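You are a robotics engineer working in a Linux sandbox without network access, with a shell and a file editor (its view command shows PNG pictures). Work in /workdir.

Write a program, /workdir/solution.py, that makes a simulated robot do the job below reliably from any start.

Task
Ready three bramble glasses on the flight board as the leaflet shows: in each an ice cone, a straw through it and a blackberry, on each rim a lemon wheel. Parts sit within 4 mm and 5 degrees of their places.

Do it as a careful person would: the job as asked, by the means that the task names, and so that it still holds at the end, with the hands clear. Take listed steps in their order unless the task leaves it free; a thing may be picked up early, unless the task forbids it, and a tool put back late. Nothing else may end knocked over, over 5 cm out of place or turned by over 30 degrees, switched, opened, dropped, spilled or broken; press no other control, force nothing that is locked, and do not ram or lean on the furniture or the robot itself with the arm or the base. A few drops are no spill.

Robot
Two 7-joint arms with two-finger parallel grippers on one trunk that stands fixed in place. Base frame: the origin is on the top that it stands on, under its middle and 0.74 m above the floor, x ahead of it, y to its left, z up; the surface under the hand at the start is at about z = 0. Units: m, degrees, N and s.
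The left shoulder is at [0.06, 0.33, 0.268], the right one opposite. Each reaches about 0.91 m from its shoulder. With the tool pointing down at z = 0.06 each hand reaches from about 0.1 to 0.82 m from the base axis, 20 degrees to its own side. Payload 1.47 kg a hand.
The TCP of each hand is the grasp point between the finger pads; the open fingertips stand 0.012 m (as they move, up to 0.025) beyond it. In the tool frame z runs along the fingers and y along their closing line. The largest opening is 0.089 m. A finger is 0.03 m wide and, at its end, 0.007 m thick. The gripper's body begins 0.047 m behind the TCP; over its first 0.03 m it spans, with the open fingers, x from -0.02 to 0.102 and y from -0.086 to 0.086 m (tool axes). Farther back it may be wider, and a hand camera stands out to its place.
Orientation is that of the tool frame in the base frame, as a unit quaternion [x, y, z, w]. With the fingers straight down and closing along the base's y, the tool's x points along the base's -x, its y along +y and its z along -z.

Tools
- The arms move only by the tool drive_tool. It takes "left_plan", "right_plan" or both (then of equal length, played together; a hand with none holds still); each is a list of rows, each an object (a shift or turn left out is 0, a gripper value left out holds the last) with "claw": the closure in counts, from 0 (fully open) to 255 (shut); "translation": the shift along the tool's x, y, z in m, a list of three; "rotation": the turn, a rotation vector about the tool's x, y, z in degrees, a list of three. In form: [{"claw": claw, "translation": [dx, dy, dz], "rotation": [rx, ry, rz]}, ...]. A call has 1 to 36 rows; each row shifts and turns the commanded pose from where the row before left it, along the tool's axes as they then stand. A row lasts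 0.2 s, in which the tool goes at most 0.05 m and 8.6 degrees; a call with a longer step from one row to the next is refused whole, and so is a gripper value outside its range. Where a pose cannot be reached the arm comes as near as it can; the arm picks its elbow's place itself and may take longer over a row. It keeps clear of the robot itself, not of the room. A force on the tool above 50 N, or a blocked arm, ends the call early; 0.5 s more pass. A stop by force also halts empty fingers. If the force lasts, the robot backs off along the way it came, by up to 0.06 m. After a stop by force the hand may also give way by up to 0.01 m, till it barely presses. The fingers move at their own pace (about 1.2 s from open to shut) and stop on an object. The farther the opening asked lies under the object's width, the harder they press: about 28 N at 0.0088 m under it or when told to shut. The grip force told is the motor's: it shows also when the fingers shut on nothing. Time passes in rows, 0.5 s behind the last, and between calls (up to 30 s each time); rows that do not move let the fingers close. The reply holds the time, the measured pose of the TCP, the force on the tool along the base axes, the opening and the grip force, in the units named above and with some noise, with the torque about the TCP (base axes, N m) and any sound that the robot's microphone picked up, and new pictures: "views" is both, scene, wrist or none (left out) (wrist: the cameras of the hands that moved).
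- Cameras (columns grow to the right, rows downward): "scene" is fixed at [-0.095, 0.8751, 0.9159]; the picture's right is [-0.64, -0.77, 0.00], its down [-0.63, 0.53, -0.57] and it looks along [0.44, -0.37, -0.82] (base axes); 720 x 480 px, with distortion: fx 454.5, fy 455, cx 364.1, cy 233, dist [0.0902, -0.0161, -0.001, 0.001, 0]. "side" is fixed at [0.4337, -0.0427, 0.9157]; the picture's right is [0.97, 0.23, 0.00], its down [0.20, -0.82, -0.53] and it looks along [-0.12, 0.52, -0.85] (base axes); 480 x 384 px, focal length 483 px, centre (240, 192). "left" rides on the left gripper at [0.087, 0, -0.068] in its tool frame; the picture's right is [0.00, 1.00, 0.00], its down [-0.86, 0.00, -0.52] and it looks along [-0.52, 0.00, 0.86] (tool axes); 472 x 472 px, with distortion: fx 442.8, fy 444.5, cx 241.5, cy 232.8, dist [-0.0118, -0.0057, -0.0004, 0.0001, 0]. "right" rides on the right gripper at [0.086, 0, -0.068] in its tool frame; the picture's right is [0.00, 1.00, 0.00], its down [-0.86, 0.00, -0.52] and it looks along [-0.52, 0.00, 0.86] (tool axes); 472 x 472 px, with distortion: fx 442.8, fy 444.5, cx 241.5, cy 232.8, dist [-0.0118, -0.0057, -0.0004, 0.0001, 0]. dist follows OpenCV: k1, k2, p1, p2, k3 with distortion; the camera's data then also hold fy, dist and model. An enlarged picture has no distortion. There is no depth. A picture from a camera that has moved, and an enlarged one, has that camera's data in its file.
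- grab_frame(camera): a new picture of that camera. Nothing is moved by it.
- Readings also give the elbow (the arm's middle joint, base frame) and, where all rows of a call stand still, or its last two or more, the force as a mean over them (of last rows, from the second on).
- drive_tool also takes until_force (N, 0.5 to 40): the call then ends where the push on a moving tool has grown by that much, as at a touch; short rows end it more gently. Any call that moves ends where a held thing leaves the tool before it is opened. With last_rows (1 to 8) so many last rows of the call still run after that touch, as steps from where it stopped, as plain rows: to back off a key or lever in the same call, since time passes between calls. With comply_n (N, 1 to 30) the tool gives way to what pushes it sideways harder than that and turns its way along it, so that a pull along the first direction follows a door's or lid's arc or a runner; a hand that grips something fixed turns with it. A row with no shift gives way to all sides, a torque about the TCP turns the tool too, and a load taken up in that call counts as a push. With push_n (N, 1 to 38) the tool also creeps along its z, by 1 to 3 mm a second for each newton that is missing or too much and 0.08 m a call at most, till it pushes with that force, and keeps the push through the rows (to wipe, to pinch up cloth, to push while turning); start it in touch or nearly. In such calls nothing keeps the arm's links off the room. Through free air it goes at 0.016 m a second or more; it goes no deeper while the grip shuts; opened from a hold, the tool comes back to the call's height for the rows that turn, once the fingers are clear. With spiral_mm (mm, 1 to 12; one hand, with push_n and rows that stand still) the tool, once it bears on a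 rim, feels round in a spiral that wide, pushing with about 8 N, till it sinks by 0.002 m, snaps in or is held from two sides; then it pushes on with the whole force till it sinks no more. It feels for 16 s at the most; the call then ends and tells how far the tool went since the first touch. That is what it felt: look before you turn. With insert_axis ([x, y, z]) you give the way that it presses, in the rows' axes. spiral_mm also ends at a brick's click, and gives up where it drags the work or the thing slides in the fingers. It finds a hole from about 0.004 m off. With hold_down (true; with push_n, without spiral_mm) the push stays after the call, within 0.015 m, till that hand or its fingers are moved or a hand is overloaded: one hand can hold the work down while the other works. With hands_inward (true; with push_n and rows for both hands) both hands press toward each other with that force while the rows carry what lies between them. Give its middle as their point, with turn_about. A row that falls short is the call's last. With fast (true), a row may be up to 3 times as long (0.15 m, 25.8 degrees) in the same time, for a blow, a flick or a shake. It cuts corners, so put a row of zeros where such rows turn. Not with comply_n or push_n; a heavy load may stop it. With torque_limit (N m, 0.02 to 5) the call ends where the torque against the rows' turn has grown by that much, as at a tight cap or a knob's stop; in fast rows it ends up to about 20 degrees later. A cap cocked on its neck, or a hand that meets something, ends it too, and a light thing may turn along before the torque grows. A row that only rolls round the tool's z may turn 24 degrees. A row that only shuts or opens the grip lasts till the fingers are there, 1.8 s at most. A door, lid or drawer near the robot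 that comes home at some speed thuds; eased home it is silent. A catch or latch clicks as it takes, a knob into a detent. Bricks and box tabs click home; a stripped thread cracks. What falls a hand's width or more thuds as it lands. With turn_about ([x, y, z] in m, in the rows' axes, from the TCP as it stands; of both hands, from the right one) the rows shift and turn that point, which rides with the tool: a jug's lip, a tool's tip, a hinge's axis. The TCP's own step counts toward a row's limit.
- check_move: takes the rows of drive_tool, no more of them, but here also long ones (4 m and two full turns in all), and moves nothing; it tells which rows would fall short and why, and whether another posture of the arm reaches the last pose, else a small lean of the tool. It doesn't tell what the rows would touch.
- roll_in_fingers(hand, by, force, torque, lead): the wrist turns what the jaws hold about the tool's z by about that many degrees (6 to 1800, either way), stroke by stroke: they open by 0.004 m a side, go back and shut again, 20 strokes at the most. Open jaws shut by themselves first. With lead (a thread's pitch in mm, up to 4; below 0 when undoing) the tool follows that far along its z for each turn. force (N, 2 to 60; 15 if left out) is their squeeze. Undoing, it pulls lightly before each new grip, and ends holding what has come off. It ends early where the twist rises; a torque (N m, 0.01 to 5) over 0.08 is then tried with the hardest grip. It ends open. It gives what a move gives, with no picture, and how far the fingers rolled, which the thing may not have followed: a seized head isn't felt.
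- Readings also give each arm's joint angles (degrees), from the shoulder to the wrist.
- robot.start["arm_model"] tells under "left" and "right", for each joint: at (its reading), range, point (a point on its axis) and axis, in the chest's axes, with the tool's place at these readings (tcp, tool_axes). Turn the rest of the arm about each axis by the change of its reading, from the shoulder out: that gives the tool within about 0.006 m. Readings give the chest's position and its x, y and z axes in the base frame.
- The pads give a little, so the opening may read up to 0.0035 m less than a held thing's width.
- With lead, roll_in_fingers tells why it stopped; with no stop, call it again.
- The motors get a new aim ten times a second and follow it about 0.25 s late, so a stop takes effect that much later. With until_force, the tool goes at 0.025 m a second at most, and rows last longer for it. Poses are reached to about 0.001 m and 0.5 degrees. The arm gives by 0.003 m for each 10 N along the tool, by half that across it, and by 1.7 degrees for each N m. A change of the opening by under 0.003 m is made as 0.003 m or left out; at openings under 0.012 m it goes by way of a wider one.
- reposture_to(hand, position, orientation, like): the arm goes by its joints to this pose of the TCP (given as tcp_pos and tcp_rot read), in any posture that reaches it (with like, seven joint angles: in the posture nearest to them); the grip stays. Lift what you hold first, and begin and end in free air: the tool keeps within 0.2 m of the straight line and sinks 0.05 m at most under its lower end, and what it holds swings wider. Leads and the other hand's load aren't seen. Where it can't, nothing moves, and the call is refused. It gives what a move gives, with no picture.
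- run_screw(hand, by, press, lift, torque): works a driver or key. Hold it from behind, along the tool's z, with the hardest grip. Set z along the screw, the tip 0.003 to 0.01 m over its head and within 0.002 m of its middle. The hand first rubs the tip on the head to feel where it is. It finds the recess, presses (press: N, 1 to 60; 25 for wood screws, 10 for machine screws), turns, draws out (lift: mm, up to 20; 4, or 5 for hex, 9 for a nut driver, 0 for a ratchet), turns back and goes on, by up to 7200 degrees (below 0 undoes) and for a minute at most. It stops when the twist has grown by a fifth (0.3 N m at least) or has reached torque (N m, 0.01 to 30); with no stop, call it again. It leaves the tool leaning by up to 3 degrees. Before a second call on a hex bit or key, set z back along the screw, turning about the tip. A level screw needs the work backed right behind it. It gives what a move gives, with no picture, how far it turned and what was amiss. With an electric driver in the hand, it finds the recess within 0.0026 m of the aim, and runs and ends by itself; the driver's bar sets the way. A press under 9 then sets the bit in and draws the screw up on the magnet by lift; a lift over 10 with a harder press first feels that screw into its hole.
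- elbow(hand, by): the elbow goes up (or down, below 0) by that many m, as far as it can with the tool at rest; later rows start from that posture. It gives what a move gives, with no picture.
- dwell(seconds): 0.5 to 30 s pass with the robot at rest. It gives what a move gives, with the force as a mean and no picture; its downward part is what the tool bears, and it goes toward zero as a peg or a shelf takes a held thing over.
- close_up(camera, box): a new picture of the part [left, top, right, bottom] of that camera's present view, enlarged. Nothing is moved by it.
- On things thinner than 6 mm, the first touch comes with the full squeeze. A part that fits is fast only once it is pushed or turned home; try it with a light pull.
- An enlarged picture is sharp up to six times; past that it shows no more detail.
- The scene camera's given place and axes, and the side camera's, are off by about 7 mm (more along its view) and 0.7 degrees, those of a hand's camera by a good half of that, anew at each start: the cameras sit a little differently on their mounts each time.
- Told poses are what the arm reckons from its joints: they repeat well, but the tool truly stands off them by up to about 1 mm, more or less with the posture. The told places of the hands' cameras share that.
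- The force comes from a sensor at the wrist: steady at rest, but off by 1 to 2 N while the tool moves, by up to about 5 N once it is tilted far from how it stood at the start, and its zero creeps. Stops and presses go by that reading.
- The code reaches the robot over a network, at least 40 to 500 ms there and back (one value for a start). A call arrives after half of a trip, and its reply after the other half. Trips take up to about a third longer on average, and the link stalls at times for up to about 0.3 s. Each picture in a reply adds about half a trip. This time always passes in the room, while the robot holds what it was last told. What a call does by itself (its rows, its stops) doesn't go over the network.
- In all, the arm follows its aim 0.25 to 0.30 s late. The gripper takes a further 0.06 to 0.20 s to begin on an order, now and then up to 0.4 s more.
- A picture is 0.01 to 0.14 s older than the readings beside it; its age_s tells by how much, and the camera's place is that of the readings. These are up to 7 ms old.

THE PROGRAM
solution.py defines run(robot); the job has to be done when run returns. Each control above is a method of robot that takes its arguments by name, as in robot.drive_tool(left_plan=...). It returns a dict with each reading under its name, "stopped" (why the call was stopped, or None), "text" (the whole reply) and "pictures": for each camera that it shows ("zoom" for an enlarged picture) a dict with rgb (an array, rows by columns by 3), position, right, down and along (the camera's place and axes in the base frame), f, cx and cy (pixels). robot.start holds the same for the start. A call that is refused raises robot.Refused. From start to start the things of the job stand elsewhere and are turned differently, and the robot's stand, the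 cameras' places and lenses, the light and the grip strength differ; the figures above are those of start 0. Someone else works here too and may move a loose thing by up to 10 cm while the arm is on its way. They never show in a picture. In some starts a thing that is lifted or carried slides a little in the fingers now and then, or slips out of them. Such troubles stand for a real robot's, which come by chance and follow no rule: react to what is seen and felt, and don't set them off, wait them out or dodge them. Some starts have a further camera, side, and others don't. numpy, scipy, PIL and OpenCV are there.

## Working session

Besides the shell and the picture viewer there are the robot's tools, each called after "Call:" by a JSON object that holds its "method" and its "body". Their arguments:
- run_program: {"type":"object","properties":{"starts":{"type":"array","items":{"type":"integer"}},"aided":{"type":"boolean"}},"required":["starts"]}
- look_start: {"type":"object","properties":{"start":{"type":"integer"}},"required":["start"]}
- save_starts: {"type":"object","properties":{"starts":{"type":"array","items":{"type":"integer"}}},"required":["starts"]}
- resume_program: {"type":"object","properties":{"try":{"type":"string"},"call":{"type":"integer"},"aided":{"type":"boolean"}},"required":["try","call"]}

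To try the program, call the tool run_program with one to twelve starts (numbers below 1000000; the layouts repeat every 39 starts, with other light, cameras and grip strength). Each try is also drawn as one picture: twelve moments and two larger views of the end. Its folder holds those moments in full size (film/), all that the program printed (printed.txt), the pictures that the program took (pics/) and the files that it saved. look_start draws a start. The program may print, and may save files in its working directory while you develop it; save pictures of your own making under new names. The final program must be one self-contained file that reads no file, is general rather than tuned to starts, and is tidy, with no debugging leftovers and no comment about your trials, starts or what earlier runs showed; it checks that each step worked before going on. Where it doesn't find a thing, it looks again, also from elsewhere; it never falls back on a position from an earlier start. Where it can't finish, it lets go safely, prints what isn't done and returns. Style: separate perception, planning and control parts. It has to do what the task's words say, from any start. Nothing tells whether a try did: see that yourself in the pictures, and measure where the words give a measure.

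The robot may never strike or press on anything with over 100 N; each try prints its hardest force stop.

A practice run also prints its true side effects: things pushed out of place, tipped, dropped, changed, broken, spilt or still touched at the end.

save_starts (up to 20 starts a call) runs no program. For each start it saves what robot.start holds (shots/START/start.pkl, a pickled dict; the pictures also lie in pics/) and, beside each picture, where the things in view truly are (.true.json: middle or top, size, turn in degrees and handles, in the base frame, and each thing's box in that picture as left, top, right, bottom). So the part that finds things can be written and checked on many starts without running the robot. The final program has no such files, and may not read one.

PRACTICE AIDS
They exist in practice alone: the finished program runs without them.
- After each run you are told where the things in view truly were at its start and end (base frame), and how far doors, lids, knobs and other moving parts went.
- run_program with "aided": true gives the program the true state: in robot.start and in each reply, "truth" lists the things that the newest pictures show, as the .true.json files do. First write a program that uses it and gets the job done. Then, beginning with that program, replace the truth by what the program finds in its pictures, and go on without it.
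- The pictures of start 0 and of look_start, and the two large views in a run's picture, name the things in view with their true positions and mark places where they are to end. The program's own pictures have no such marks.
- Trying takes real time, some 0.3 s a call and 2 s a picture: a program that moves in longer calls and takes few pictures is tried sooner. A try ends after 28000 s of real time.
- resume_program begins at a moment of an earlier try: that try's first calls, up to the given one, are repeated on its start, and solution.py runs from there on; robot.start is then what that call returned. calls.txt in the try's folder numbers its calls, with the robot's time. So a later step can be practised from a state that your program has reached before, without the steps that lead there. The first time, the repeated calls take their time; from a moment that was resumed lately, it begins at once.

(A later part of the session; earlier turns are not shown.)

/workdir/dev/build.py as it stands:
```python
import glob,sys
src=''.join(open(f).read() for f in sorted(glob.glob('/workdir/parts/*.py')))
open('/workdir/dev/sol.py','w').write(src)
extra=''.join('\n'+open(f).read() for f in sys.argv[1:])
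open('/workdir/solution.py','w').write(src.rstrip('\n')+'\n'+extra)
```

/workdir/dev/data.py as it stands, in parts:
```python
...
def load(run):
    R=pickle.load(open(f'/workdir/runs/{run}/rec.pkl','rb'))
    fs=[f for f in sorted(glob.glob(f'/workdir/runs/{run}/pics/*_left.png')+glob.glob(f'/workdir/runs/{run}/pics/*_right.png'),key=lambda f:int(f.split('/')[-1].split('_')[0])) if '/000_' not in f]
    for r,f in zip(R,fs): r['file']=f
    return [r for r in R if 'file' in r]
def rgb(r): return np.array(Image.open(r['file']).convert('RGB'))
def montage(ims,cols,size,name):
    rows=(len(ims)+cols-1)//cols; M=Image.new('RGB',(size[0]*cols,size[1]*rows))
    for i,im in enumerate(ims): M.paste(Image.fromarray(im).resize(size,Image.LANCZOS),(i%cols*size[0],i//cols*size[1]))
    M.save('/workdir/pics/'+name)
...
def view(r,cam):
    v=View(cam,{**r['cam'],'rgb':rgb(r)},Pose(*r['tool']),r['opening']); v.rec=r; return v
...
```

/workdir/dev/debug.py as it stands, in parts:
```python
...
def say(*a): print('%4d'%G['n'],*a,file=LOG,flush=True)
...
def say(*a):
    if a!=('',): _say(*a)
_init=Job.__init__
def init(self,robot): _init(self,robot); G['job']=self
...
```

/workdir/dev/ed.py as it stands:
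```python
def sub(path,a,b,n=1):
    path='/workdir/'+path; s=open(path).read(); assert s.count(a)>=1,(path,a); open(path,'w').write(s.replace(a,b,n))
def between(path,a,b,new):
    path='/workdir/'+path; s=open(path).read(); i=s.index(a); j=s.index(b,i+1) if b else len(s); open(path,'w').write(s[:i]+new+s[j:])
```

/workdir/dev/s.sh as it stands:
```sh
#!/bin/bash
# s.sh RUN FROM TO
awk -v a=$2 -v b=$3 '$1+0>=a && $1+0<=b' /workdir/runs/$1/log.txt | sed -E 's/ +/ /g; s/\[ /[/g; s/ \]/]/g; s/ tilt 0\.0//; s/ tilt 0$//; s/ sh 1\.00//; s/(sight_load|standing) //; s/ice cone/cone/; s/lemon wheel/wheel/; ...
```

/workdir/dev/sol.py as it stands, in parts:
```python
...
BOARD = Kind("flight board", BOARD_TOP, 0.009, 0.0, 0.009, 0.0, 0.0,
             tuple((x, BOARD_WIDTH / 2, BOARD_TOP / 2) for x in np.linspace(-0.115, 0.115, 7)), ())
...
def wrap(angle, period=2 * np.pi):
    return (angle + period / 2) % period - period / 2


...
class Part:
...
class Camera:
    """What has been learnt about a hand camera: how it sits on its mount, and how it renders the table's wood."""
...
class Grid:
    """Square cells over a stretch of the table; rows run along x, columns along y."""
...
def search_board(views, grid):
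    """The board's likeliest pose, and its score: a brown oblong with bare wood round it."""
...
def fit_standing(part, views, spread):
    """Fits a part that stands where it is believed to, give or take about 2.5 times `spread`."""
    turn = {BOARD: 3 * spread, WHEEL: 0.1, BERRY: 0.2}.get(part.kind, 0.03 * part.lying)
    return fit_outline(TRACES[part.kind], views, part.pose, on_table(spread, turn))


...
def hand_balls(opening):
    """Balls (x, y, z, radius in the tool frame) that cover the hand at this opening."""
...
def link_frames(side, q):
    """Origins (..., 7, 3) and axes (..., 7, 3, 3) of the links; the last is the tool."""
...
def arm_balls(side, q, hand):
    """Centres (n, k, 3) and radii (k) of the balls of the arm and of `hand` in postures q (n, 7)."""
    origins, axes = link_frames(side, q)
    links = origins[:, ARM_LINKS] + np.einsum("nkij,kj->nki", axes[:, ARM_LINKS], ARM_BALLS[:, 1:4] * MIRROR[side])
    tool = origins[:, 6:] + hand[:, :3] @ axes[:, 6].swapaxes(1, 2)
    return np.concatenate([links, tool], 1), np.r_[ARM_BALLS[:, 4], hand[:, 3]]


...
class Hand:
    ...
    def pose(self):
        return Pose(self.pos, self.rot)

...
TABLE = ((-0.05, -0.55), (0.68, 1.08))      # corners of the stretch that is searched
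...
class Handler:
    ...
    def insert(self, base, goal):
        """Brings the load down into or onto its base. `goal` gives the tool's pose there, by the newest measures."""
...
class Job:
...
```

```bash
cd /workdir; dev/l.sh 057 | cut -c1-520; grep -h "^.....==" runs/057_start74/log.txt | tr '\n' ' ' | sed -E 's/ +/ /g'
```

```text
## 057_start43
463 straw 0: redo[-0.7 -1.2 -0.6] 0 ice cone [0.4 0.9 -0.5] 0 redo[-0.6 -0.8 -0.5] 0 ice cone [0.4 0.5 -0.7] 0 redo[-0.4 -0.2 -0.6] 0 ice cone [-0.1 0.1 -0.6] 0
989 review: redo[-0.7 -0.7 -0.6] 0 straw [-0.5 -0.8 -0.6] 1 lemon wheel [0.2 -0.6 -0.1] 0 redo[-0.7 -0.3 -0.5] 0 straw [-0.9 -0.8 -0.6] 1 lemon wheel [0.2 -0.5 -0.3] 1
end t=1295 cpu 60
## 057_start61
893 review: redo[-0.6 1.1 0.1] 0 straw [-0.7 0.7 -0.6] 1 lemon wheel [-0.5 -0.4 1.2] 1 redo[-0.9 0.7 -0.] 0 straw [-1.4 0. -0.4] 0 lemon wheel [-0.4 0.3 -0.1] 1
end t=1075 cpu 68
## 057_start73
418 straw -1: <477 check a ice cone n/f> redo[-1.4 -1. -0.1] 0 straw [0.4 0.2 -0.8] 0 redo[0.5 -0.5 -0.2] 0 ice cone [-0.6 -0.5 0.5] 0 <680 check a ice cone n/f> redo[-0.6 -0.5 -0.1] 0 straw [0.1 -0.2 -0.6] 0 redo[0.2 -0.6 -0.3] 0 ice cone [-0.4 -0.2 0.4] 0
1103 blackberry -1: <1145 !! reposture_to stopped (left hand): the arm was blocked (up> <1145 bring the left arm was stopped: stopped (left hand): the arm> <1156 SETDOWN [419.8 61.4 13.] tilt 0> <1182 !! reposture_to stopped (left hand): the arm was blocked (up> <1182 bring the left arm was stopped: stopped (left hand): the arm> <1193 SETDOWN [419.3 60.7 13.] tilt 0> redo[0.2 -0.7 -0.5] 0 blackberry [-1.2 -0.2 -1.8] 30
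1455 review: <1458 !! reposture_to stopped (left hand): the arm was blocked; th> redo[0.8 0.1 -0.3] 0 straw [0.9 -0.7 -0.4] 1 lemon wheel [0.9 -0.7 -0.2] 1 redo[2.4 -1.5 0.6] 0 straw [0.3 -1. -0.4] 2 lemon wheel [0.7 -0.8 0.8] 1
end t=1972 cpu 124
## 057_start74
194 ice cone 1: redo[0.1 -0.3 -0.3] 0
496 straw 0: redo[-1. 0.5 -0.3] 0 ice cone [-0. 0.5 0.4] 0
556 straw -1: redo[0.9 -0.1 -0.8] 0 ice cone [-0. -0.4 0.1] 0
737 blackberry 1: <817 check a ice cone n/f> <987 check a ice cone n/f> redo[-1.2 0.2 -0.] 0 blackberry [-0.6 -0.8 4.4] 15 <1157 check a ice cone n/f> redo[-1.3 0.3 -0.] 0 blackberry [-0.5 -0.7 4.1] 15 <1327 check a ice cone n/f> redo[-1.3 0.2 -0.1] 0 blackberry [-0.6 -0.8 4.2] 15 ...5 more
2015 review: redo[0.1 0.4 0.2] 0 straw [-2.3 0.3 -0.5] 1 lemon wheel [-0.1 0.3 1.5] 1 redo[-0.2 0.7 0.1] 0 straw [-0.9 -0.8 -0.6] 0 lemon wheel [-0.8 0.8 -0.1] 0
end t=2308 cpu 133
FINAL straw [-4 0 0] 0 [-1 1 0] 0 [-1 1 0] 0
 73 == glass 1 t=114 112 == glass 0 t=166 152 == glass -1 t=208 194 == ice cone 1 t=253 311 == ice cone 0 t=372 384 == ice cone -1 t=445 457 == straw 1 t=520 496 == straw 0 t=566 556 == straw -1 t=633 611 == lemon wheel 1 t=697 653 == lemon wheel 0 t=744 693 == lemon wheel -1 t=784 737 == blackberry 1 t=828 1849 == blackberry 0 t=2079 1926 == blackberry -1 t=2167 2015 == review t=2274 
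```

```bash
cd /workdir; grep -E "!!" runs/057_start73/log.txt | cut -c1-200; grep -iE "force|hard" runs/057_start73/printed.txt | head; grep -E "^ *(1143|1144|1145|1181|1182|1457|1458)[ :.]" runs/057_start73/calls.txt | cut -c1-420; grep room runs/057_start73/log.txt; echo; dev/s.sh 057_start74 800 817 150; echo;  dev/s.sh 057_start73 465 477 150
```

```text
1145    !! reposture_to stopped (left hand): the arm was blocked (upper arm on something outside); the commanded pose is now the measured one [] [194.2 158.1 398.1]
1182    !! reposture_to stopped (left hand): the arm was blocked (upper arm on something outside); the commanded pose is now the measured one [] [194.7 169.5 408.7]
1458    !! reposture_to stopped (left hand): the arm was blocked; the commanded pose is now the measured one [] [205.4  12.7 371.8]
1143 1511.9 s reposture_to
1144 1515.1 s reposture_to
1145 1517.5 s reposture_to
1181 1560.7 s reposture_to
1182 1563.2 s reposture_to
1457 1920.8 s reposture_to
1458 1924.7 s reposture_to
  63 room 0.55 0.68 -0.38 mount [-6.4 -3.   0.8 -3.6 -0.7 -5.5]

 802 fine 0.14 [0.4 -0.4 0.1]
 810 v159 inspect freely glass q 0.64 sh 0.85 moved [0.2 0.5 0.1] ERR [-0.1 0.2 0.1]
 810 v159 inspect freely cone q 0.70 sh 0.51 moved [0.1 0.2 -0.] ERR [-0.3 -0.5 -0.]
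 810 v159 inspect freely berry q 0.71 sh 0.88 moved [-0.4 -0.2 4.2] tilt 15.0 ERR [-0.3 -0.4 -0.8] tilt 31 yaw -2
 810 MISFIT cone [-1.3 0.2 -0.1] 0 berry [-0.6 -0.8 4.1] 15 
 810 SHIFT [0.5 0. 0.] skews [0.3 0.4 0.5 0.3 0.4]
 813 travel cost 3.7 shift_cone
 817 v160 shift_cone cone q 0.00 sh 0.00 UNC moved [0. 0. 0.] ERR [-0.3 -0.5 -0.1]
 817 SETBACK in shift_cone Missing a cone was not found
 817 SETBACK in check Missing a cone was not found

 468 v92 inspect freely glass q 0.71 sh 0.80 moved [0.3 0.2 -1.] ERR [0.2 -0.1 -1.]
 468 v92 inspect freely cone q 0.68 sh 0.54 moved [-0.7 -0.2 -0.6] ERR [0.7 -0. -0.9]
 468 v92 inspect freely straw q 0.70 sh 0.57 moved [0.4 -0.2 -1.2] tilt 0.4 ERR [0.8 -0.1 -1.2]
 468 MISFIT cone [-1.5 -0.9 0.1] 0 straw [1.2 -0.1 -0.2] 0 
 468 SHIFT [1.5 0.9 -0.] skews [-0.9 -1.1 -0.9]
 477 v93 shift_cone cone q 0.60 sh 0.15 UNC moved [-0.4 -0.4 0.] ERR [0.3 -0.4 0.1]
 477 SETBACK in shift_cone Missing a cone was not found
 477 SETBACK in check Missing a cone was not found
```

```bash
cd /workdir; cat > dev/probe.py <<'E'
def run(robot):
    r=robot.start; q=np.radians(r['left_joint angles']); print(r['left_joint angles'],r['left_elbow'],r['left_tcp_pos'],r['text'][:400])
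    c,rad=arm_balls('left',q[None],hand_balls(.05))
    print(np.c_[c[0,:11],c[0,:11,1]+rad[:11]].round(3))
    p=robot.grab_frame(camera='scene')['pictures']['scene']; print({k:v for k,v in p.items() if k!='rgb'})
E
python3 dev/build.py dev/probe.py; python3 - <<'E'
import sys; sys.path.insert(0,'/workdir/dev')
from data import *
R=load('057_start73')
for r in R:
    if r['n'] in range(1138,1160) or r['n'] in range(1450,1464):
        c,rad=arm_balls(r['side'],r['q'][None],hand_balls(.05)); k=np.argmax(c[0,:11,1]+rad[:11]); print(r['n'],r['tag'],np.degrees(r['q']).round(),'elbow',link_frames(r['side'],r['q'])[0][3],'maxy',(c[0,k,1]+rad[k]).round(3))
import glob
ims=[np.array(Image.open(f).convert('RGB')) for f in sorted(glob.glob('/workdir/runs/057_start73/pics/000_s*.png'))]
print([i.shape for i in ims]); montage([ims[0],rgb(R[0]),rgb(R[1])],3,(560,420),'m1.png')
E
```

```text
1140 take/bring/work [ 36.  14.  -2. 139.  35.  23. -89.] elbow [0.16 0.26 0.54] maxy 0.369
1142 take/bring/work [ 37.   0.  -4. 138.  22.  36. -76.] elbow [0.11 0.3  0.56] maxy 0.411
1150 set_down/put_back/free_hand [ 65.   0. -33. 138.  23.  36. -77.] elbow [0.11 0.3  0.56] maxy 0.41
1452 look_at/look_twice/inspect [  9. -51.  24. 154.  17.  70.  21.] elbow [-0.14  0.34  0.49] maxy 0.453
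1455 look_at/look_twice/inspect [  6. -49.  26. 151.  16.  80. 140.] elbow [-0.13  0.33  0.5 ] maxy 0.441
1462 look_at/look_twice/inspect [156. -88. -31. 160. -36. 102.  54.] elbow [0.34 0.43 0.32] maxy 0.49
[(480, 720, 3), (384, 480, 3)]
```

Call:
{"method": "resume_program", "body": {"try": "057_start73", "call": 1145, "aided": true}}

```text
start 73: the program ran to its end; ended at 1518 s after 1 calls; force stops 0; side effects: fl berry0 is still touched; picture: runs/058_start73/film.png
truly, at the start (base frame, m): flight board middle [0.149, 0.166, 0.009], turned 2.0 degrees; serving glass middle [0.174, 0.021, 0.048], turned 62.0 degrees; ice cone middle [0.144, -0.175, 0.054], turned -87.0 degrees; purple straw middle [0.308, -0.32, 0.088], turned -72.0 degrees; garnish blackberry middle [0.419, 0.061, 0.013], turned 1.0 degrees; lemon wheel middle [0.449, 0.235, 0.032], turned 0.0 degrees; serving glass middle [0.333, 0.319, 0.048], turned 42.0 degrees; ice cone middle [0.234, -0.17, 0.054], turned -17.0 degrees; purple straw middle [0.35, -0.306, 0.088], turned -72.0 degrees; garnish blackberry middle [0.427, 0.016, 0.013], turned 10.0 degrees; lemon wheel middle [0.449, 0.19, 0.032], turned 0.0 degrees; serving glass middle [0.296, 0.459, 0.048], turned 39.0 degrees; ice cone middle [0.323, -0.164, 0.054], turned 53.0 degrees; purple straw middle [0.393, -0.292, 0.088], turned -72.0 degrees; garnish blackberry middle [0.436, -0.029, 0.013], turned 19.0 degrees; lemon wheel middle [0.449, 0.145, 0.032], turned 0.0 degrees
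truly, at the end (base frame, m): flight board middle [0.149, 0.166, 0.009], turned 2.0 degrees; serving glass middle [0.04, 0.162, 0.059], turned -40.0 degrees; ice cone middle [0.04, 0.164, 0.076], turned 108.0 degrees; purple straw middle [0.04, 0.163, 0.106], turned 97.0 degrees; garnish blackberry middle [0.194, 0.164, 0.378], turned -8.0 degrees; lemon wheel middle [0.227, 0.147, 0.105], turned 36.0 degrees; serving glass middle [0.15, 0.165, 0.059], turned -45.0 degrees; ice cone middle [0.151, 0.167, 0.076], turned 79.0 degrees; purple straw middle [0.151, 0.168, 0.106], turned 63.0 degrees; garnish blackberry middle [0.427, 0.016, 0.013], turned 10.0 degrees; lemon wheel middle [0.119, 0.141, 0.105], turned -144.0 degrees; serving glass middle [0.258, 0.171, 0.059], turned -49.0 degrees; ice cone middle [0.26, 0.173, 0.076], turned 110.0 degrees; purple straw middle [0.259, 0.173, 0.106], turned -99.0 degrees; garnish blackberry middle [0.436, -0.029, 0.013], turned 19.0 degrees; lemon wheel middle [0.008, 0.138, 0.105], turned -143.0 degrees
[136.7, -60.4, -33.0, 117.6, -27.9, 124.8, 7.3] [0.2491, 0.469, 0.4511] [0.1943, 0.1581, 0.3982] clock: 1517.5
left_tcp_pos: [0.1943, 0.1581, 0.3982]
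left_tcp_rot: [-0.646, 0.758, 0.072, 0.057]
left_wrist_force: [-0.5, 0.3, 0.3]
left_moment: [-0.04, -0.1, 0.0]
left_opening: 0.0224
left_finger_force: 1.1
left_joint angles: [136.7, -60.4, -33.0, 117.6, -27.9, 124.8, 7.3]
left_elbow: [0.2491, 0.469, 0.4511]
right_tcp_pos: [0.1376, -0.6203, 0.4676]
right_tcp_rot: [0.609, 0.793, 0.0, -0.001]
right
[[0.04  0.402 0.288 0.457]
 [0.087 0.441 0.322 0.496]
 [0.161 0.425 0.347 0.475]
 [0.199 0.461 0.377 0.513]
 [0.241 0.473 0.456 0.529]
 [0.305 0.438 0.417 0.488]
 [0.315 0.406 0.463 0.454]
 [0.321 0.377 0.512 0.425]
 [0.272 0.398 0.553 0.445]
 [0.262 0.358 0.572 0.403]
 [0.252 0.318 0.59  0.362]]
{'position': array([ 0.3623, -0.6424,  0.6907]), 'right': array([0.9838, 0.1793, 0.    ]), 'down': array([ 0.1189, -0.6523, -0.7485]), 'along': array([-0.1342,  0.7364, -0.6631]), 'f': 524.5, 'cx': 364.1, 'cy': 233.0, 'fy': 525.1, 'dist': array([ 0.0902, -0.0161, -0.001 ,  0.001 ,  0.    ]), 'model': 'radial', 'age_s': 0.052}
```

View /workdir/pics/m1.png

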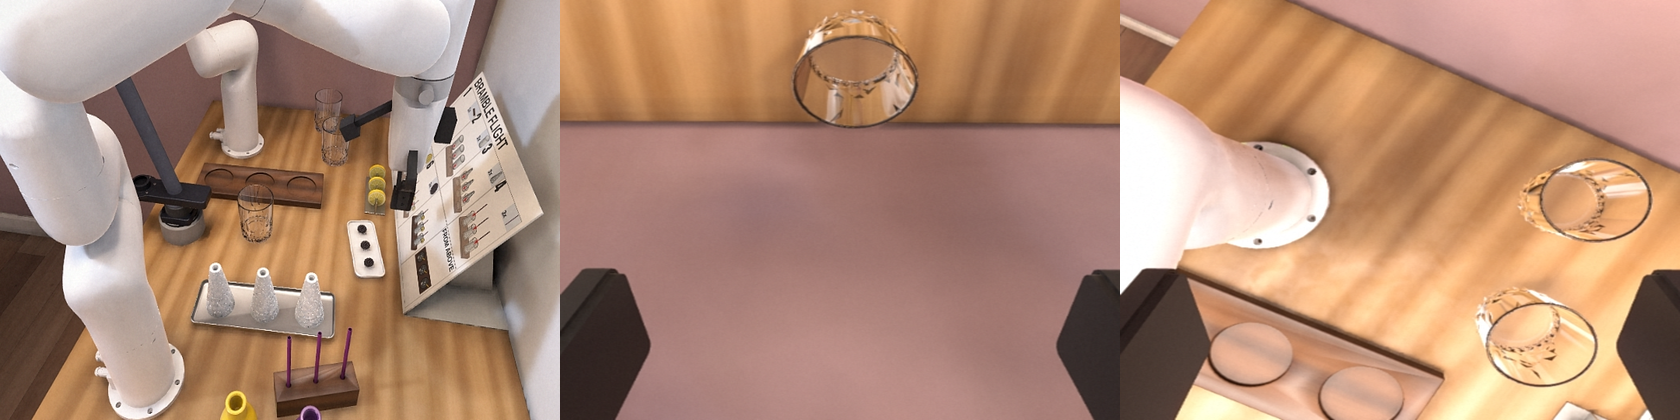

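```bash
cd /workdir; ls -a runs/057_start73 | head -20; python3 - <<'E'
import sys; sys.path.insert(0,'dev')
from ed import *
sub('dev/debug.py',"_init=Job.__init__","""_rep=Hand.reposture
def rep(self,q):
    a=self.posture
    try: _rep(self,q)
    except Refusal: raise
    except Setback: say('  BLOCK from',np.degrees(a),'to',np.degrees(q),'at',np.degrees(self.posture)); raise
    if np.abs(self.posture-q).max()>.035: say('  OFFPOSTURE',np.degrees(q),'got',np.degrees(self.posture-q))
Hand.reposture=rep
_init=Job.__init__""")
E
python3 dev/build.py dev/debug.py
```

```text
.
..
calls.txt
end.pkl
film
film.png
log.txt
pics
printed.txt
rec.pkl
solution.py
```

```bash
cd /workdir/dev; python3 -c "
from data import *
R=load('057_start74'); S=load('057_start73')
montage([rgb(R[160]),rgb(S[93])],2,(400,400),'m1.png')
"
```

```text
(no output)
```

View /workdir/pics/m1.png

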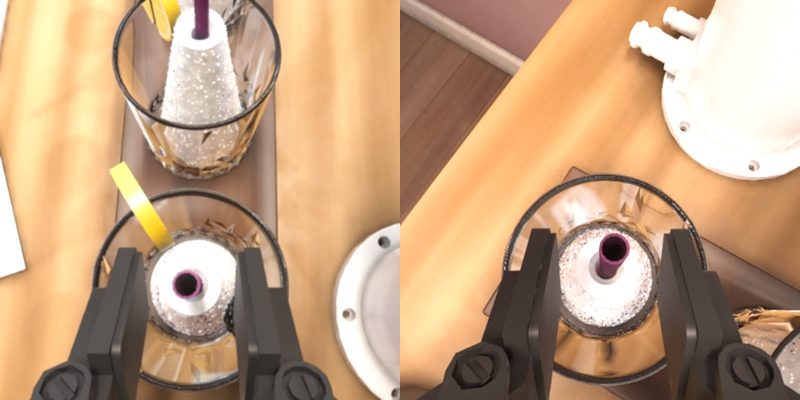

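```bash
cd /workdir; dev/s.sh 057_start74 817 987 140 | awk 'NR<12 || NR%6==0' | head -30; dev/s.sh 057_start74 1660 1849 140 | grep -E "SHIFT|MISFIT|closed|fine|SETBACK" | tail -12
```

```text
 817 v160 shift_cone cone q 0.00 sh 0.00 UNC moved [0. 0. 0.] ERR [-0.3 -0.5 -0.1]
 817 SETBACK in shift_cone Missing a cone was not found
 817 SETBACK in check Missing a cone was not found
 857 SETBACK in find_board_again Missing a flight board was not found
 896 SETBACK in find_board_again Missing a flight board was not found
 935 SETBACK in find_board_again Missing a flight board was not found
 974 SETBACK in find_board_again Missing a flight board was not found
 980 v234 inspect freely glass q 0.64 sh 0.88 moved [0.2 -0.1 0.3] ERR [0.1 0.2 0.3]
 980 v234 inspect freely cone q 0.68 sh 0.52 moved [0.2 -0. 0.5] ERR [-0.1 -0.6 0.4]
 980 v234 inspect freely berry q 0.71 sh 0.88 moved [0.3 -0. 0.6] tilt 15.0 ERR [-0. -0.5 -0.3] tilt 31 yaw -2
 980 MISFIT cone [-1.3 0.3 0.] 0 berry [-0.6 -0.7 4.4] 15 
 980 SHIFT [0.6 0. 0.] skews [0.3 0.4 0.5 0.3 0.4]
1660 SHIFT [0.6 0. 0.] skews [0.3 0.4 0.5 0.3 0.4]
1667 SETBACK in shift_cone Missing a cone was not found
1667 SETBACK in check Missing a cone was not found
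1707 SETBACK in find_board_again Missing a flight board was not found
1746 SETBACK in find_board_again Missing a flight board was not found
1785 SETBACK in find_board_again Missing a flight board was not found
1824 SETBACK in find_board_again Missing a flight board was not found
1830 MISFIT cone [-1.1 0.2 0.2] 0 berry [-0.6 -0.8 4.4] 15 
1830 SHIFT [0.6 0. 0.] skews [0.3 0.4 0.5 0.3 0.4]
1840 fine 0.04 [0. -0. 0.4]
1841 closed 22.9 mm 15.8 N lean -15
1849 MISFIT cone [-0.7 0.3 0.1] 0 berry [-0.5 -0.6 1.8] 15 
```

```bash
cd /workdir/dev; cat > t38.py <<'E'
from data import *
for run,lo,hi in (('057_start74',817,860),('057_start73',477,520)):
    R=load(run); cam=Camera(); cam.wood=R[40]['wood']; cam.mount=R[40]['mount']
    E=pickle.load(open(f'/workdir/runs/{run}/end.pkl','rb')); bp,by=E['board']
    V=[view(r,cam) for r in R if lo<r['n']<=hi]; print(run,[ (v.rec['n'],v.rec['tag'].split('/')[1][:5]) for v in V])
    for W in (V[:2],V[2:10],V[10:18],V[:10]):
        if not W: continue
        sc,p=search_board(W,Grid(*TABLE,0.004)); f=fit_standing(Part(BOARD,p),W,0.005)
        print(len(W),'score %.2f'%sc,(p.pos-bp)*1000,'%.1f'%np.degrees(wrap(p.yaw-by,np.pi)),'fit q %.2f sh %.2f'%(f.quality,f.shown),(f.pose.pos-bp)*1000,'%.1f'%np.degrees(wrap(f.pose.yaw-by,np.pi)))
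E
python3 t38.py
```

```text
057_start74 [(822, 'look_'), (824, 'look_'), (826, 'sweep'), (828, 'sweep'), (830, 'sweep'), (832, 'sweep'), (834, 'sweep'), (836, 'sweep'), (838, 'sweep'), (840, 'sweep'), (843, 'sweep'), (845, 'sweep'), (847, 'sweep'), (849, 'sweep'), (851, 'sweep'), (853, 'sweep'), (855, 'sweep'), (857, 'sweep')]
2 score 0.42 [-0.09 -2.48  0.  ] 0.5 fit q 0.19 sh 0.88 [ 1.71 -0.02  0.  ] 0.0
8 score 0.55 [-0.09  1.52  0.  ] 0.5 fit q 0.20 sh 0.77 [-0.53  0.99  0.  ] 0.5
8 score 0.58 [-0.09 -2.48  0.  ] 0.5 fit q 0.24 sh 0.70 [-0.55  0.3   0.  ] 0.2
10 score 0.58 [-0.09  1.52  0.  ] 0.5 fit q 0.19 sh 0.88 [-0.08  0.58  0.  ] 0.3
057_start73 [(484, 'look_'), (486, 'look_'), (488, 'sweep'), (490, 'sweep'), (492, 'sweep'), (494, 'sweep'), (496, 'sweep'), (498, 'sweep'), (500, 'sweep'), (503, 'sweep'), (506, 'sweep'), (508, 'sweep'), (510, 'sweep'), (512, 'sweep'), (514, 'sweep'), (516, 'sweep'), (518, 'sweep'), (520, 'sweep')]
2 score 0.48 [ 0.89 -1.18 -0.  ] 0.6 fit q 0.18 sh 0.87 [ 0.22  0.58 -0.  ] 0.0
8 score 0.40 [ 56.89 426.82  -0.  ] -2.4 fit q 0.18 sh 0.39 [ 50.63 433.22  -0.  ] -2.2
8 score 0.51 [ 0.89 -1.18 -0.  ] 0.6 fit q 0.28 sh 0.81 [-0.76 -0.3  -0.  ] 0.2
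10 score 0.54 [ 0.89 -1.18 -0.  ] 0.6 fit q 0.20 sh 0.87 [ 0.1  -0.23 -0.  ] 0.0
```

```bash
cd /workdir; grep -l "board again" runs/*/log.txt | tr '\n' ' '; echo; python3 - <<'E'
import sys,glob,pickle; sys.path.insert(0,'/workdir/dev')
import numpy as np
# which things changed place without the arm being near: compare truth of consecutive sightings
for f in sorted(glob.glob('runs/*/rec.pkl')):
    try: R=pickle.load(open(f,'rb'))
    except Exception: continue
    B=[]
    for r in R:
        for t in r.get('truth') or []:
            if t['name']=='flight board' and (not B or np.linalg.norm(np.array(t['centre'])-B[-1][1])>.004): B.append((r.get('n'),np.array(t['centre'])))
    if len(B)>1: print(f,[(n,c.tolist()) for n,c in B])
E
grep -hE "SETBACK in (take|attempt) Missing" runs/0[3-5]*/log.txt | sed -E 's/^ *[0-9]+ +//' | sort | uniq -c
```

```text
runs/039_start8/log.txt 
      5 SETBACK in take Missing a blackberry was not found
      1 SETBACK in take Missing a glass is not where it was
      6 SETBACK in take Missing a glass was not found
      1 SETBACK in take Missing a ice cone is not where it was
      4 SETBACK in take Missing a ice cone was not found
      7 SETBACK in take Missing a straw was not foundTraceback (most recent call last):
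  File "<stdin>", line 9, in <module>
AttributeError: 'tuple' object has no attribute 'get'
```

```bash
cd /workdir; python3 - <<'E'
import sys,glob,pickle; sys.path.insert(0,'/workdir/dev')
import numpy as np
for f in sorted(glob.glob('runs/*/rec.pkl')):
    try:
        R=pickle.load(open(f,'rb')); B=[]
        for r in R:
            for t in r.get('truth') or []:
                if t['name']=='flight board' and (not B or np.linalg.norm(np.array(t['centre'])-B[-1][1])>.004): B.append((r.get('n'),np.array(t['centre'])))
        if len(B)>1: print(f,[(n,c.tolist()) for n,c in B])
    except Exception: pass
E
grep -E "SETBACK in (take|attempt) Missing" runs/0[3-5]*/log.txt | grep -v 055 | sed -E 's/runs.//; s/.log.txt: */ /; s/ +SETBACK in take Missing//' | tr '\n' ';' | cut -c1-1200; grep -B6 -A1 "board again" runs/039_start8/log.txt | cut -c1-140 | head -12
```

```text
runs/038_start2/rec.pkl [(6, [0.338, 0.025, 0.009]), (137, [0.334, 0.024, 0.009])]
038_start5 106 a glass is not where it was;038_start5 268 a ice cone is not where it was;039_start1 83 a glass was not found;039_start8 114 a glass was not found;040_start13 167 a glass was not found;040_start14 478 a straw was not found;040_start15 80 a glass was not found;045_start10 319 a straw was not found;045_start15 218 a ice cone was not found;045_start15 239 a ice cone was not found;045_start15 601 a straw was not found;045_start15 652 a straw was not found;045_start15 703 a straw was not found;045_start15 755 a straw was not found;045_start15 806 a straw was not found;049_start15 90 a glass was not found;049_start26 115 a glass was not found;049_start4 383 a ice cone was not found;052_start3 290 a ice cone was not found;052_start34 998 a blackberry was not found;
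 150   v47 sight_load held glass q 0.08 sh 0.34 UNCONFIRMED moved [ 0.6 -0.2 -5.7] tilt 0.2 ERR [-0.7  0.5 -6.2] tilt 1
 150   v47 put standing flight board q 0.45 sh 0.11 UNCONFIRMED moved [-0.8  0.1  0. ] tilt 0.0 ERR [-1.1  0.4  0. ] tilt 0 yaw -0
 150   SETBACK in put Missing a flight board was not found
 154   v48 sight_load held glass q 0.11 sh 0.33 UNCONFIRMED moved [-0.2 -0.9 -1.4] tilt 0.1 ERR [-1.3 -2.2 -1.8] tilt 0
 158   feel True [ 0.4 -0.6  3.1] [ 0.4 -0.1 -3.7] lean -30
 168   v52 find_board_again standing flight board q 0.32 sh 1.00 moved [-0.7 -1.7  0. ] tilt 0.0 ERR [-0.7 -0.7  0. ] tilt 0 yaw -1
 168 board again [285.3  80.3   9. ]
 175   v53 take standing glass q 0.70 sh 1.00 moved [-0.6  0.6  0. ] tilt 0.0 ERR [ 0.1 -0.9  0. ] tilt 0
--
 191   v57 sight_load held glass q 0.18 sh 0.32 UNCONFIRMED moved [-0.4  0.1 -1.5] tilt 0.1 ERR [-1.9  0.8 -2.8] tilt 0
 191   v57 put standing flight board q 0.47 sh 0.11 UNCONFIRMED moved [-0.3  0.   0. ] tilt 0.0 ERR [-1.1 -0.6  0. ] tilt 0 yaw -0
 191   SETBACK in put Missing a flight board was not found
```

Call:
{"method": "run_program", "body": {"starts": [73], "aided": true}}

```text
start 73: the program ran to its end; ended at 3282 s after 2370 calls; force stops 0; side effects: none; picture: runs/059_start73/film.png
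truly, at the start (base frame, m): flight board middle [0.149, 0.166, 0.009], turned 2.0 degrees; serving glass middle [0.174, 0.021, 0.048], turned 62.0 degrees; ice cone middle [0.144, -0.175, 0.054], turned -87.0 degrees; purple straw middle [0.308, -0.32, 0.088], turned -72.0 degrees; garnish blackberry middle [0.419, 0.061, 0.013], turned 1.0 degrees; lemon wheel middle [0.449, 0.235, 0.032], turned 0.0 degrees; serving glass middle [0.333, 0.319, 0.048], turned 42.0 degrees; ice cone middle [0.234, -0.17, 0.054], turned -17.0 degrees; purple straw middle [0.35, -0.306, 0.088], turned -72.0 degrees; garnish blackberry middle [0.427, 0.016, 0.013], turned 10.0 degrees; lemon wheel middle [0.449, 0.19, 0.032], turned 0.0 degrees; serving glass middle [0.296, 0.459, 0.048], turned 39.0 degrees; ice cone middle [0.323, -0.164, 0.054], turned 53.0 degrees; purple straw middle [0.393, -0.292, 0.088], turned -72.0 degrees; garnish blackberry middle [0.436, -0.029, 0.013], turned 19.0 degrees; lemon wheel middle [0.449, 0.145, 0.032], turned 0.0 degrees
truly, at the end (base frame, m): flight board middle [0.148, 0.167, 0.009], turned 2.0 degrees; serving glass middle [0.047, 0.153, 0.053], turned 15.0 degrees; ice cone middle [0.065, 0.137, 0.041], turned 42.0 degrees; purple straw middle [0.087, 0.121, 0.038], turned 52.0 degrees; garnish blackberry middle [0.263, 0.123, 0.027], turned 23.0 degrees; lemon wheel middle [0.226, 0.146, 0.105], turned 36.0 degrees; serving glass middle [0.149, 0.165, 0.059], turned -40.0 degrees; ice cone middle [0.15, 0.166, 0.076], turned 83.0 degrees; purple straw middle [0.15, 0.167, 0.106], turned 66.0 degrees; garnish blackberry middle [0.067, 0.171, 0.057], turned -34.0 degrees; lemon wheel middle [0.122, 0.138, 0.105], turned 53.0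 degrees; serving glass middle [0.257, 0.17, 0.059], turned -47.0 degrees; ice cone middle [0.258, 0.172, 0.076], turned 78.0 degrees; purple straw middle [0.259, 0.171, 0.106], turned -100.0 degrees; garnish blackberry middle [0.159, 0.19, 0.087], turned -27.0 degrees; lemon wheel middle [0.069, 0.097, 0.039], turned -128.0 degrees
Not done: the ice cone of seat 1 is missing; the straw of seat 1 is missing; the lemon wheel of seat 1 is missing; the blackberry of seat 1 is missing; the lemon wheel of seat 2 is missing; the blackberry of seat 3 is missing.
```

```bash
cd /workdir; grep -E "BLOCK|OFFPOSTURE" runs/059_start73/log.txt | sed -E 's/ +/ /g' | cut -c1-220 | head -30; grep -c OFFPOSTURE runs/059_start73/log.txt; grep -c reposture runs/059_start73/calls.txt
```

```text
 46 OFFPOSTURE [ 80.1 5.1 -9.2 106.1 -2.2 55.2 12. ] got [-6.5 0. 6.7 -0.2 -0.8 0.3 0.6]
 50 OFFPOSTURE [ 70.5 42.5 5. 42.7 -1.6 96.7 -136. ] got [-2.5 0.7 5.8 -0.8 -3.9 0.5 1.3]
 52 OFFPOSTURE [ 4.8 -5.4 17.1 116.4 12.7 77.8 -132. ] got [ 6.3 0.2 -6.2 -0. -0.3 0. 0.5]
 56 OFFPOSTURE [ 33.8 -1.7 6.1 120.6 6.6 48.1 -24. ] got [-4.7 0.1 4.7 -0.2 -0. 0.3 -0.1]
 58 OFFPOSTURE [ 20.8 4.4 17.6 109.6 12.2 71.8 -116. ] got [ 5.8 -0.1 -5.9 -0.1 0.2 0.1 -0.1]
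 84 OFFPOSTURE [ 79.4 -12.1 -22.7 126.3 22.6 80.5 -124.4] got [-2.6 0.2 2.4 -0.1 0.4 0.1 -0.2]
 85 OFFPOSTURE [ 103. -6.6 -45.8 117.4 19. 87. -132.7] got [-4. 0.5 3.8 -0. 0.4 0.2 -0.4]
 86 OFFPOSTURE [ 125.1 2.9 -70.9 106.6 20.7 97.4 -145.6] got [-5.9 -0.3 6.1 -0.1 -0.2 -0.1 0.2]
 88 OFFPOSTURE [ 132.6 -38.7 -48.5 139. -7. 92.5 -134.6] got [-2.6 1.5 2. 0.2 1.3 -0.3 -1.5]
 89 OFFPOSTURE [ 142.5 -51.2 -47.6 149.6 -14.6 95.3 -134.9] got [-2.4 1.8 1.8 0.3 1.2 -0.6 -2.2]
 106 OFFPOSTURE [159.7 -53.7 -44.7 90. -22.4 114. -54. ] got [-20. 14.5 -2.3 1.2 14.4 -5.3 -16.6]
 107 OFFPOSTURE [159.3 -50.5 -7.7 108.9 -15. 107.8 -25.5] got [-6.1 0.7 1.4 0.1 2.7 -1. -3.7]
 108 OFFPOSTURE [153.1 -26.8 0.4 146. -10.5 100.3 -26.5] got [-2.2 -0.2 1.9 0.2 0.4 -0.3 -1. ]
 109 OFFPOSTURE [158.2 -73.2 -32.4 156.8 -31.2 96.3 -4. ] got [-5.6 3.1 2.5 0.5 2.7 -3. -4.3]
 111 OFFPOSTURE [159.5 -25.9 4.6 145.4 -14.1 102.5 -7.8] got [-4.7 -0.4 4.3 0.2 0.8 -0.5 -1.6]
 112 OFFPOSTURE [160. -56.7 -20.4 122.9 -19.6 139.9 68. ] got [-7.5 2.1 2.5 0.6 -0.4 -2.2 -6.8]
 113 OFFPOSTURE [160.6 -89.4 -31.2 159.4 -38.3 106.8 88. ] got [-7.5 4.6 2.1 0.9 3. -5. -5.7]
 116 OFFPOSTURE [156.2 -67.6 -39.8 136.6 -41.8 129.5 79.4] got [-7.4 5.2 1.5 0.7 1.4 -5.4 -5.9]
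 118 OFFPOSTURE [ 97.3 -23.7 -25.7 144.1 -14.8 83.6 62.8] got [-4.4 0.7 4.1 0.2 1.3 -0.6 -1.3]
 200 OFFPOSTURE [ 67.9 8.9 13.3 108.5 -2.3 62.9 22.1] got [-2. -0.2 2.1 0.2 -0.4 -0.1 0.3]
 234 OFFPOSTURE [ 58. 8. 17. 111. 14.4 61.1 86.9] got [ 3.9 -0.2 -4. 0. 0.5 -0. -0.3]
 252 OFFPOSTURE [ 88.3 15. -19.8 48. 19.7 126.7 56.4] got [-3.5 0. 5.1 -0.6 -1.2 0.1 1. ]
 253 OFFPOSTURE [158.6 -67.5 -32.2 154.5 -29.7 104.3 -1. ] got [-5.8 2.8 3.1 0.7 2.3 -2.9 -4.4]
 269 OFFPOSTURE [158.1 -73.4 -32.3 156.9 -31.1 96.4 -4. ] got [-6.1 3.4 3.1 0.6 3.2 -3.2 -4.8]
 271 OFFPOSTURE [158.9 -25.8 5.3 145.6 -13.5 102.4 -8.3] got [-4.5 -0.5 4.3 0.2 0.7 -0.5 -1.7]
 272 OFFPOSTURE [159.9 -56.8 -20.2 123. -19.4 140. 68. ] got [-7.6 1.7 2.6 0.6 -0.5 -2.2 -6.7]
 273 OFFPOSTURE [160.5 -89.5 -31.1 159.5 -38.2 106.8 88. ] got [-7.7 4.7 2. 0.7 3.1 -5. -6. ]
 276 OFFPOSTURE [155.3 -25.4 4. 143.1 -10.8 109.4 4.7] got [-4.5 -0.1 4.1 0.1 0.5 -0.3 -2. ]
 277 OFFPOSTURE [158.8 -65.8 -31.3 152.6 -28.7 104.7 -1.3] got [-5.9 3.1 2.9 0.5 2.3 -2.8 -4.4]
 295 OFFPOSTURE [158.4 -66.7 -32.3 154.3 -29.5 103.9 -1.1] got [-6.3 3.1 3.5 0.6 2.5 -3. -4.8]
259
765
```

```bash
cd /workdir; grep -E "BLOCK" runs/059_start73/log.txt | sed -E 's/ +/ /g' | cut -c1-220 | head; dev/l.sh 059 | cut -c1-600
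```

```text
 884 BLOCK from [151.4 -67.1 -37. 119.5 -67.4 111. 2.9] to [159.6 -84.5 -36.2 118.3 -27.9 97.8 14.9] at [132.4 -60.8 -39.2 120.1 -15.3 93.3 -11.2]
1158 BLOCK from [141.9 -48. -34.9 143.3 -51.1 93.8 14.5] to [163.1 -79.9 -19.9 97.4 -2. 146.8 46.5] at [135.8 -59.8 -33. 114.3 -24.5 127.5 6.3]
1213 BLOCK from [151.4 -70.2 -35.8 157.9 -27.8 102.4 23.5] to [159. -87.1 -15.9 100.4 -32.8 108. 15.7] at [141.1 -69.4 -37.2 140.3 -17.7 101.7 10.3]
2187 BLOCK from [132.2 -26.2 -40.2 90.4 2.8 83.5 -10.8] to [157.4 -78.3 -33.3 118.8 -28.5 92.9 9.1] at [122.3 -51.8 -33.9 116.7 1.5 83.5 -20. ]
2189 BLOCK from [121.7 -44.1 -32.7 102.9 6. 91.1 -20.2] to [161.8 -93. -33.6 159.7 -35.9 104.4 -0. ] at [139.5 -64. -33.7 124.6 -11.7 95.1 -10.6]
2290 BLOCK from [152.2 -20.2 -50.9 115.2 -12.2 112.9 -4. ] to [ 157. -104. -42.8 141.8 -23.3 122.2 -6.3] at [144.2 -82.6 -46.2 140.1 -19.1 115.2 -20.2]
## 059_start73
198 ice cone -1: redo[-3. -2.6 -0.1] 0 redo[1.1 0.2 -0.1] 0
509 straw -1: redo[2.2 0.6 0.1] 1 ice cone [0.6 0.1 0.8] 0
632 straw 1: redo[0.7 -0.7 -0.6] 0 ice cone [0.1 0.1 0.3] 0
831 blackberry -1: <884 !! reposture_to stopped (left hand): the arm was blocked (up> <884 bring the left arm was stopped: stopped (left hand): the arm> <887 !! reposture_to None ['heard: thud, thud'] [418.9 64.6 123.]> <889 set_down Dropped a part has slipped out of the fingers> <903 EXAMINED False [263.1 123.7 26.5] tilt 0> <907 EXAMINED False [264.9 126.4 19.2] tilt 0> <925 EXAMINED False [264.7 126.9 18.4] tilt 0> ...37 more
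2001 blackberry 1: <2001 bring NoWay the arm finds no way there> <2003 bring NoWay the arm finds no way there> <2005 bring NoWay the arm finds no way there> <2007 bring NoWay the arm finds no way there> <2009 bring NoWay the arm finds no way there> <2011 bring NoWay the arm finds no way there> <2013 bring NoWay the arm finds no way there> ...4 more
2023 review: redo[0.3 0.7 0.8] 0 straw [2.2 0.6 0.1] 1 lemon wheel [0.1 -0.8 0.4] 0 UNSEEN ['ice cone', 'straw', 'lemon wheel'] redo[0.9 0.8 -0.1] 0 straw [0.3 0.8 -0.3] 0 lemon wheel [0.6 1.2 0.2] 1 UNSEEN ['lemon wheel'] redo[0.1 -0.2 -0.1] 0 straw [-0.3 1.2 -0.8] 2 lemon wheel [0.2 -0.2 0.6] 1
2058 straw -1: redo[0.3 0.7 0.8] 0 straw [2.2 0.6 0.1] 1 UNSEEN ['ice cone', 'straw'] <2071 check a straw n/f> <2094 EXAMINED False [104.1 219.7 93.4] tilt 65 lying> <2098 EXAMINED False [125.3 88.8 69.6] tilt 31> <2102 EXAMINED False [117.7 212.8 117.2] tilt 58 lying> <2106 EXAMINED False [125.5 194.2 121.5] tilt 59 lying> <2110 EXAMINED False [138.8 76.2 109.] tilt 8> ...12 more
2184 ice cone -1: <2187 !! reposture_to stopped (left hand): the arm was blocked (up> <2189 !! reposture_to stopped (left hand): the arm was blocked; th> redo[0.3 0.7 0.8] 0 UNSEEN ['ice cone'] <2194 check a ice cone n/f> <2206 EXAMINED True [65.9 138.1 40.7] tilt 95 lying> <2206 TRUE ice cone ['[65 137 41] 94', '[150 166 76] 0', '[258 172 76] 0']> <2206 bring NoWay the arm finds no way there> ...5 more
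2218 lemon wheel -1: redo[0.1 -0.8 0.4] 0 UNSEEN ['lemon wheel'] <2228 check a lemon wheel n/f> <2250 EXAMINED True [69.1 97.2 38.3] tilt 100 lying> <2250 TRUE lemon wheel ['[226 146 105] 3', '[122 138 105] 3', '[69 97 39] 98']> <2250 bring NoWay the arm finds no way there> <2252 bring NoWay the arm finds no way there> <2254 bring NoWay the arm finds no way there> ...5 more
2266 lemon wheel 0: redo[0.8 1. 0.2] 1 UNSEEN ['lemon wheel'] <2277 check a lemon wheel n/f> <2287 EXAMINED True [68.6 96.9 38.3] tilt 107 lying> <2290 !! reposture_to stopped (left hand): the arm was blocked; th> <2294 EXAMINED False [117.2 153. 55.4] tilt 27> <2329 EXAMINED False [200.4 186.8 21.8] tilt 133> <2342 EXAMINED False [354.6 -185.6 3.5] tilt 90 lying> ...10 more
end t=3282 cpu 286
FINAL glass [-1 -1 0] 0 [1 -2 0] 0 [9 -10 -6] 81
FINAL ice cone [0 1 0] 0 [2 -1 0] 0 [27 -26 -35] 94
FINAL straw [1 0 0] 0 [2 0 0] 0 [49 -42 -68] 94
FINAL lemon wheel [0 -1 0] 3/-0 [6 -6 0] 3/17 [63 -43 -66] 98/16
FINAL blackberry [-7 -72 -58] 0/49 [-1 -1 2] 46/-1 [17 -16 -28] 32/-8
```

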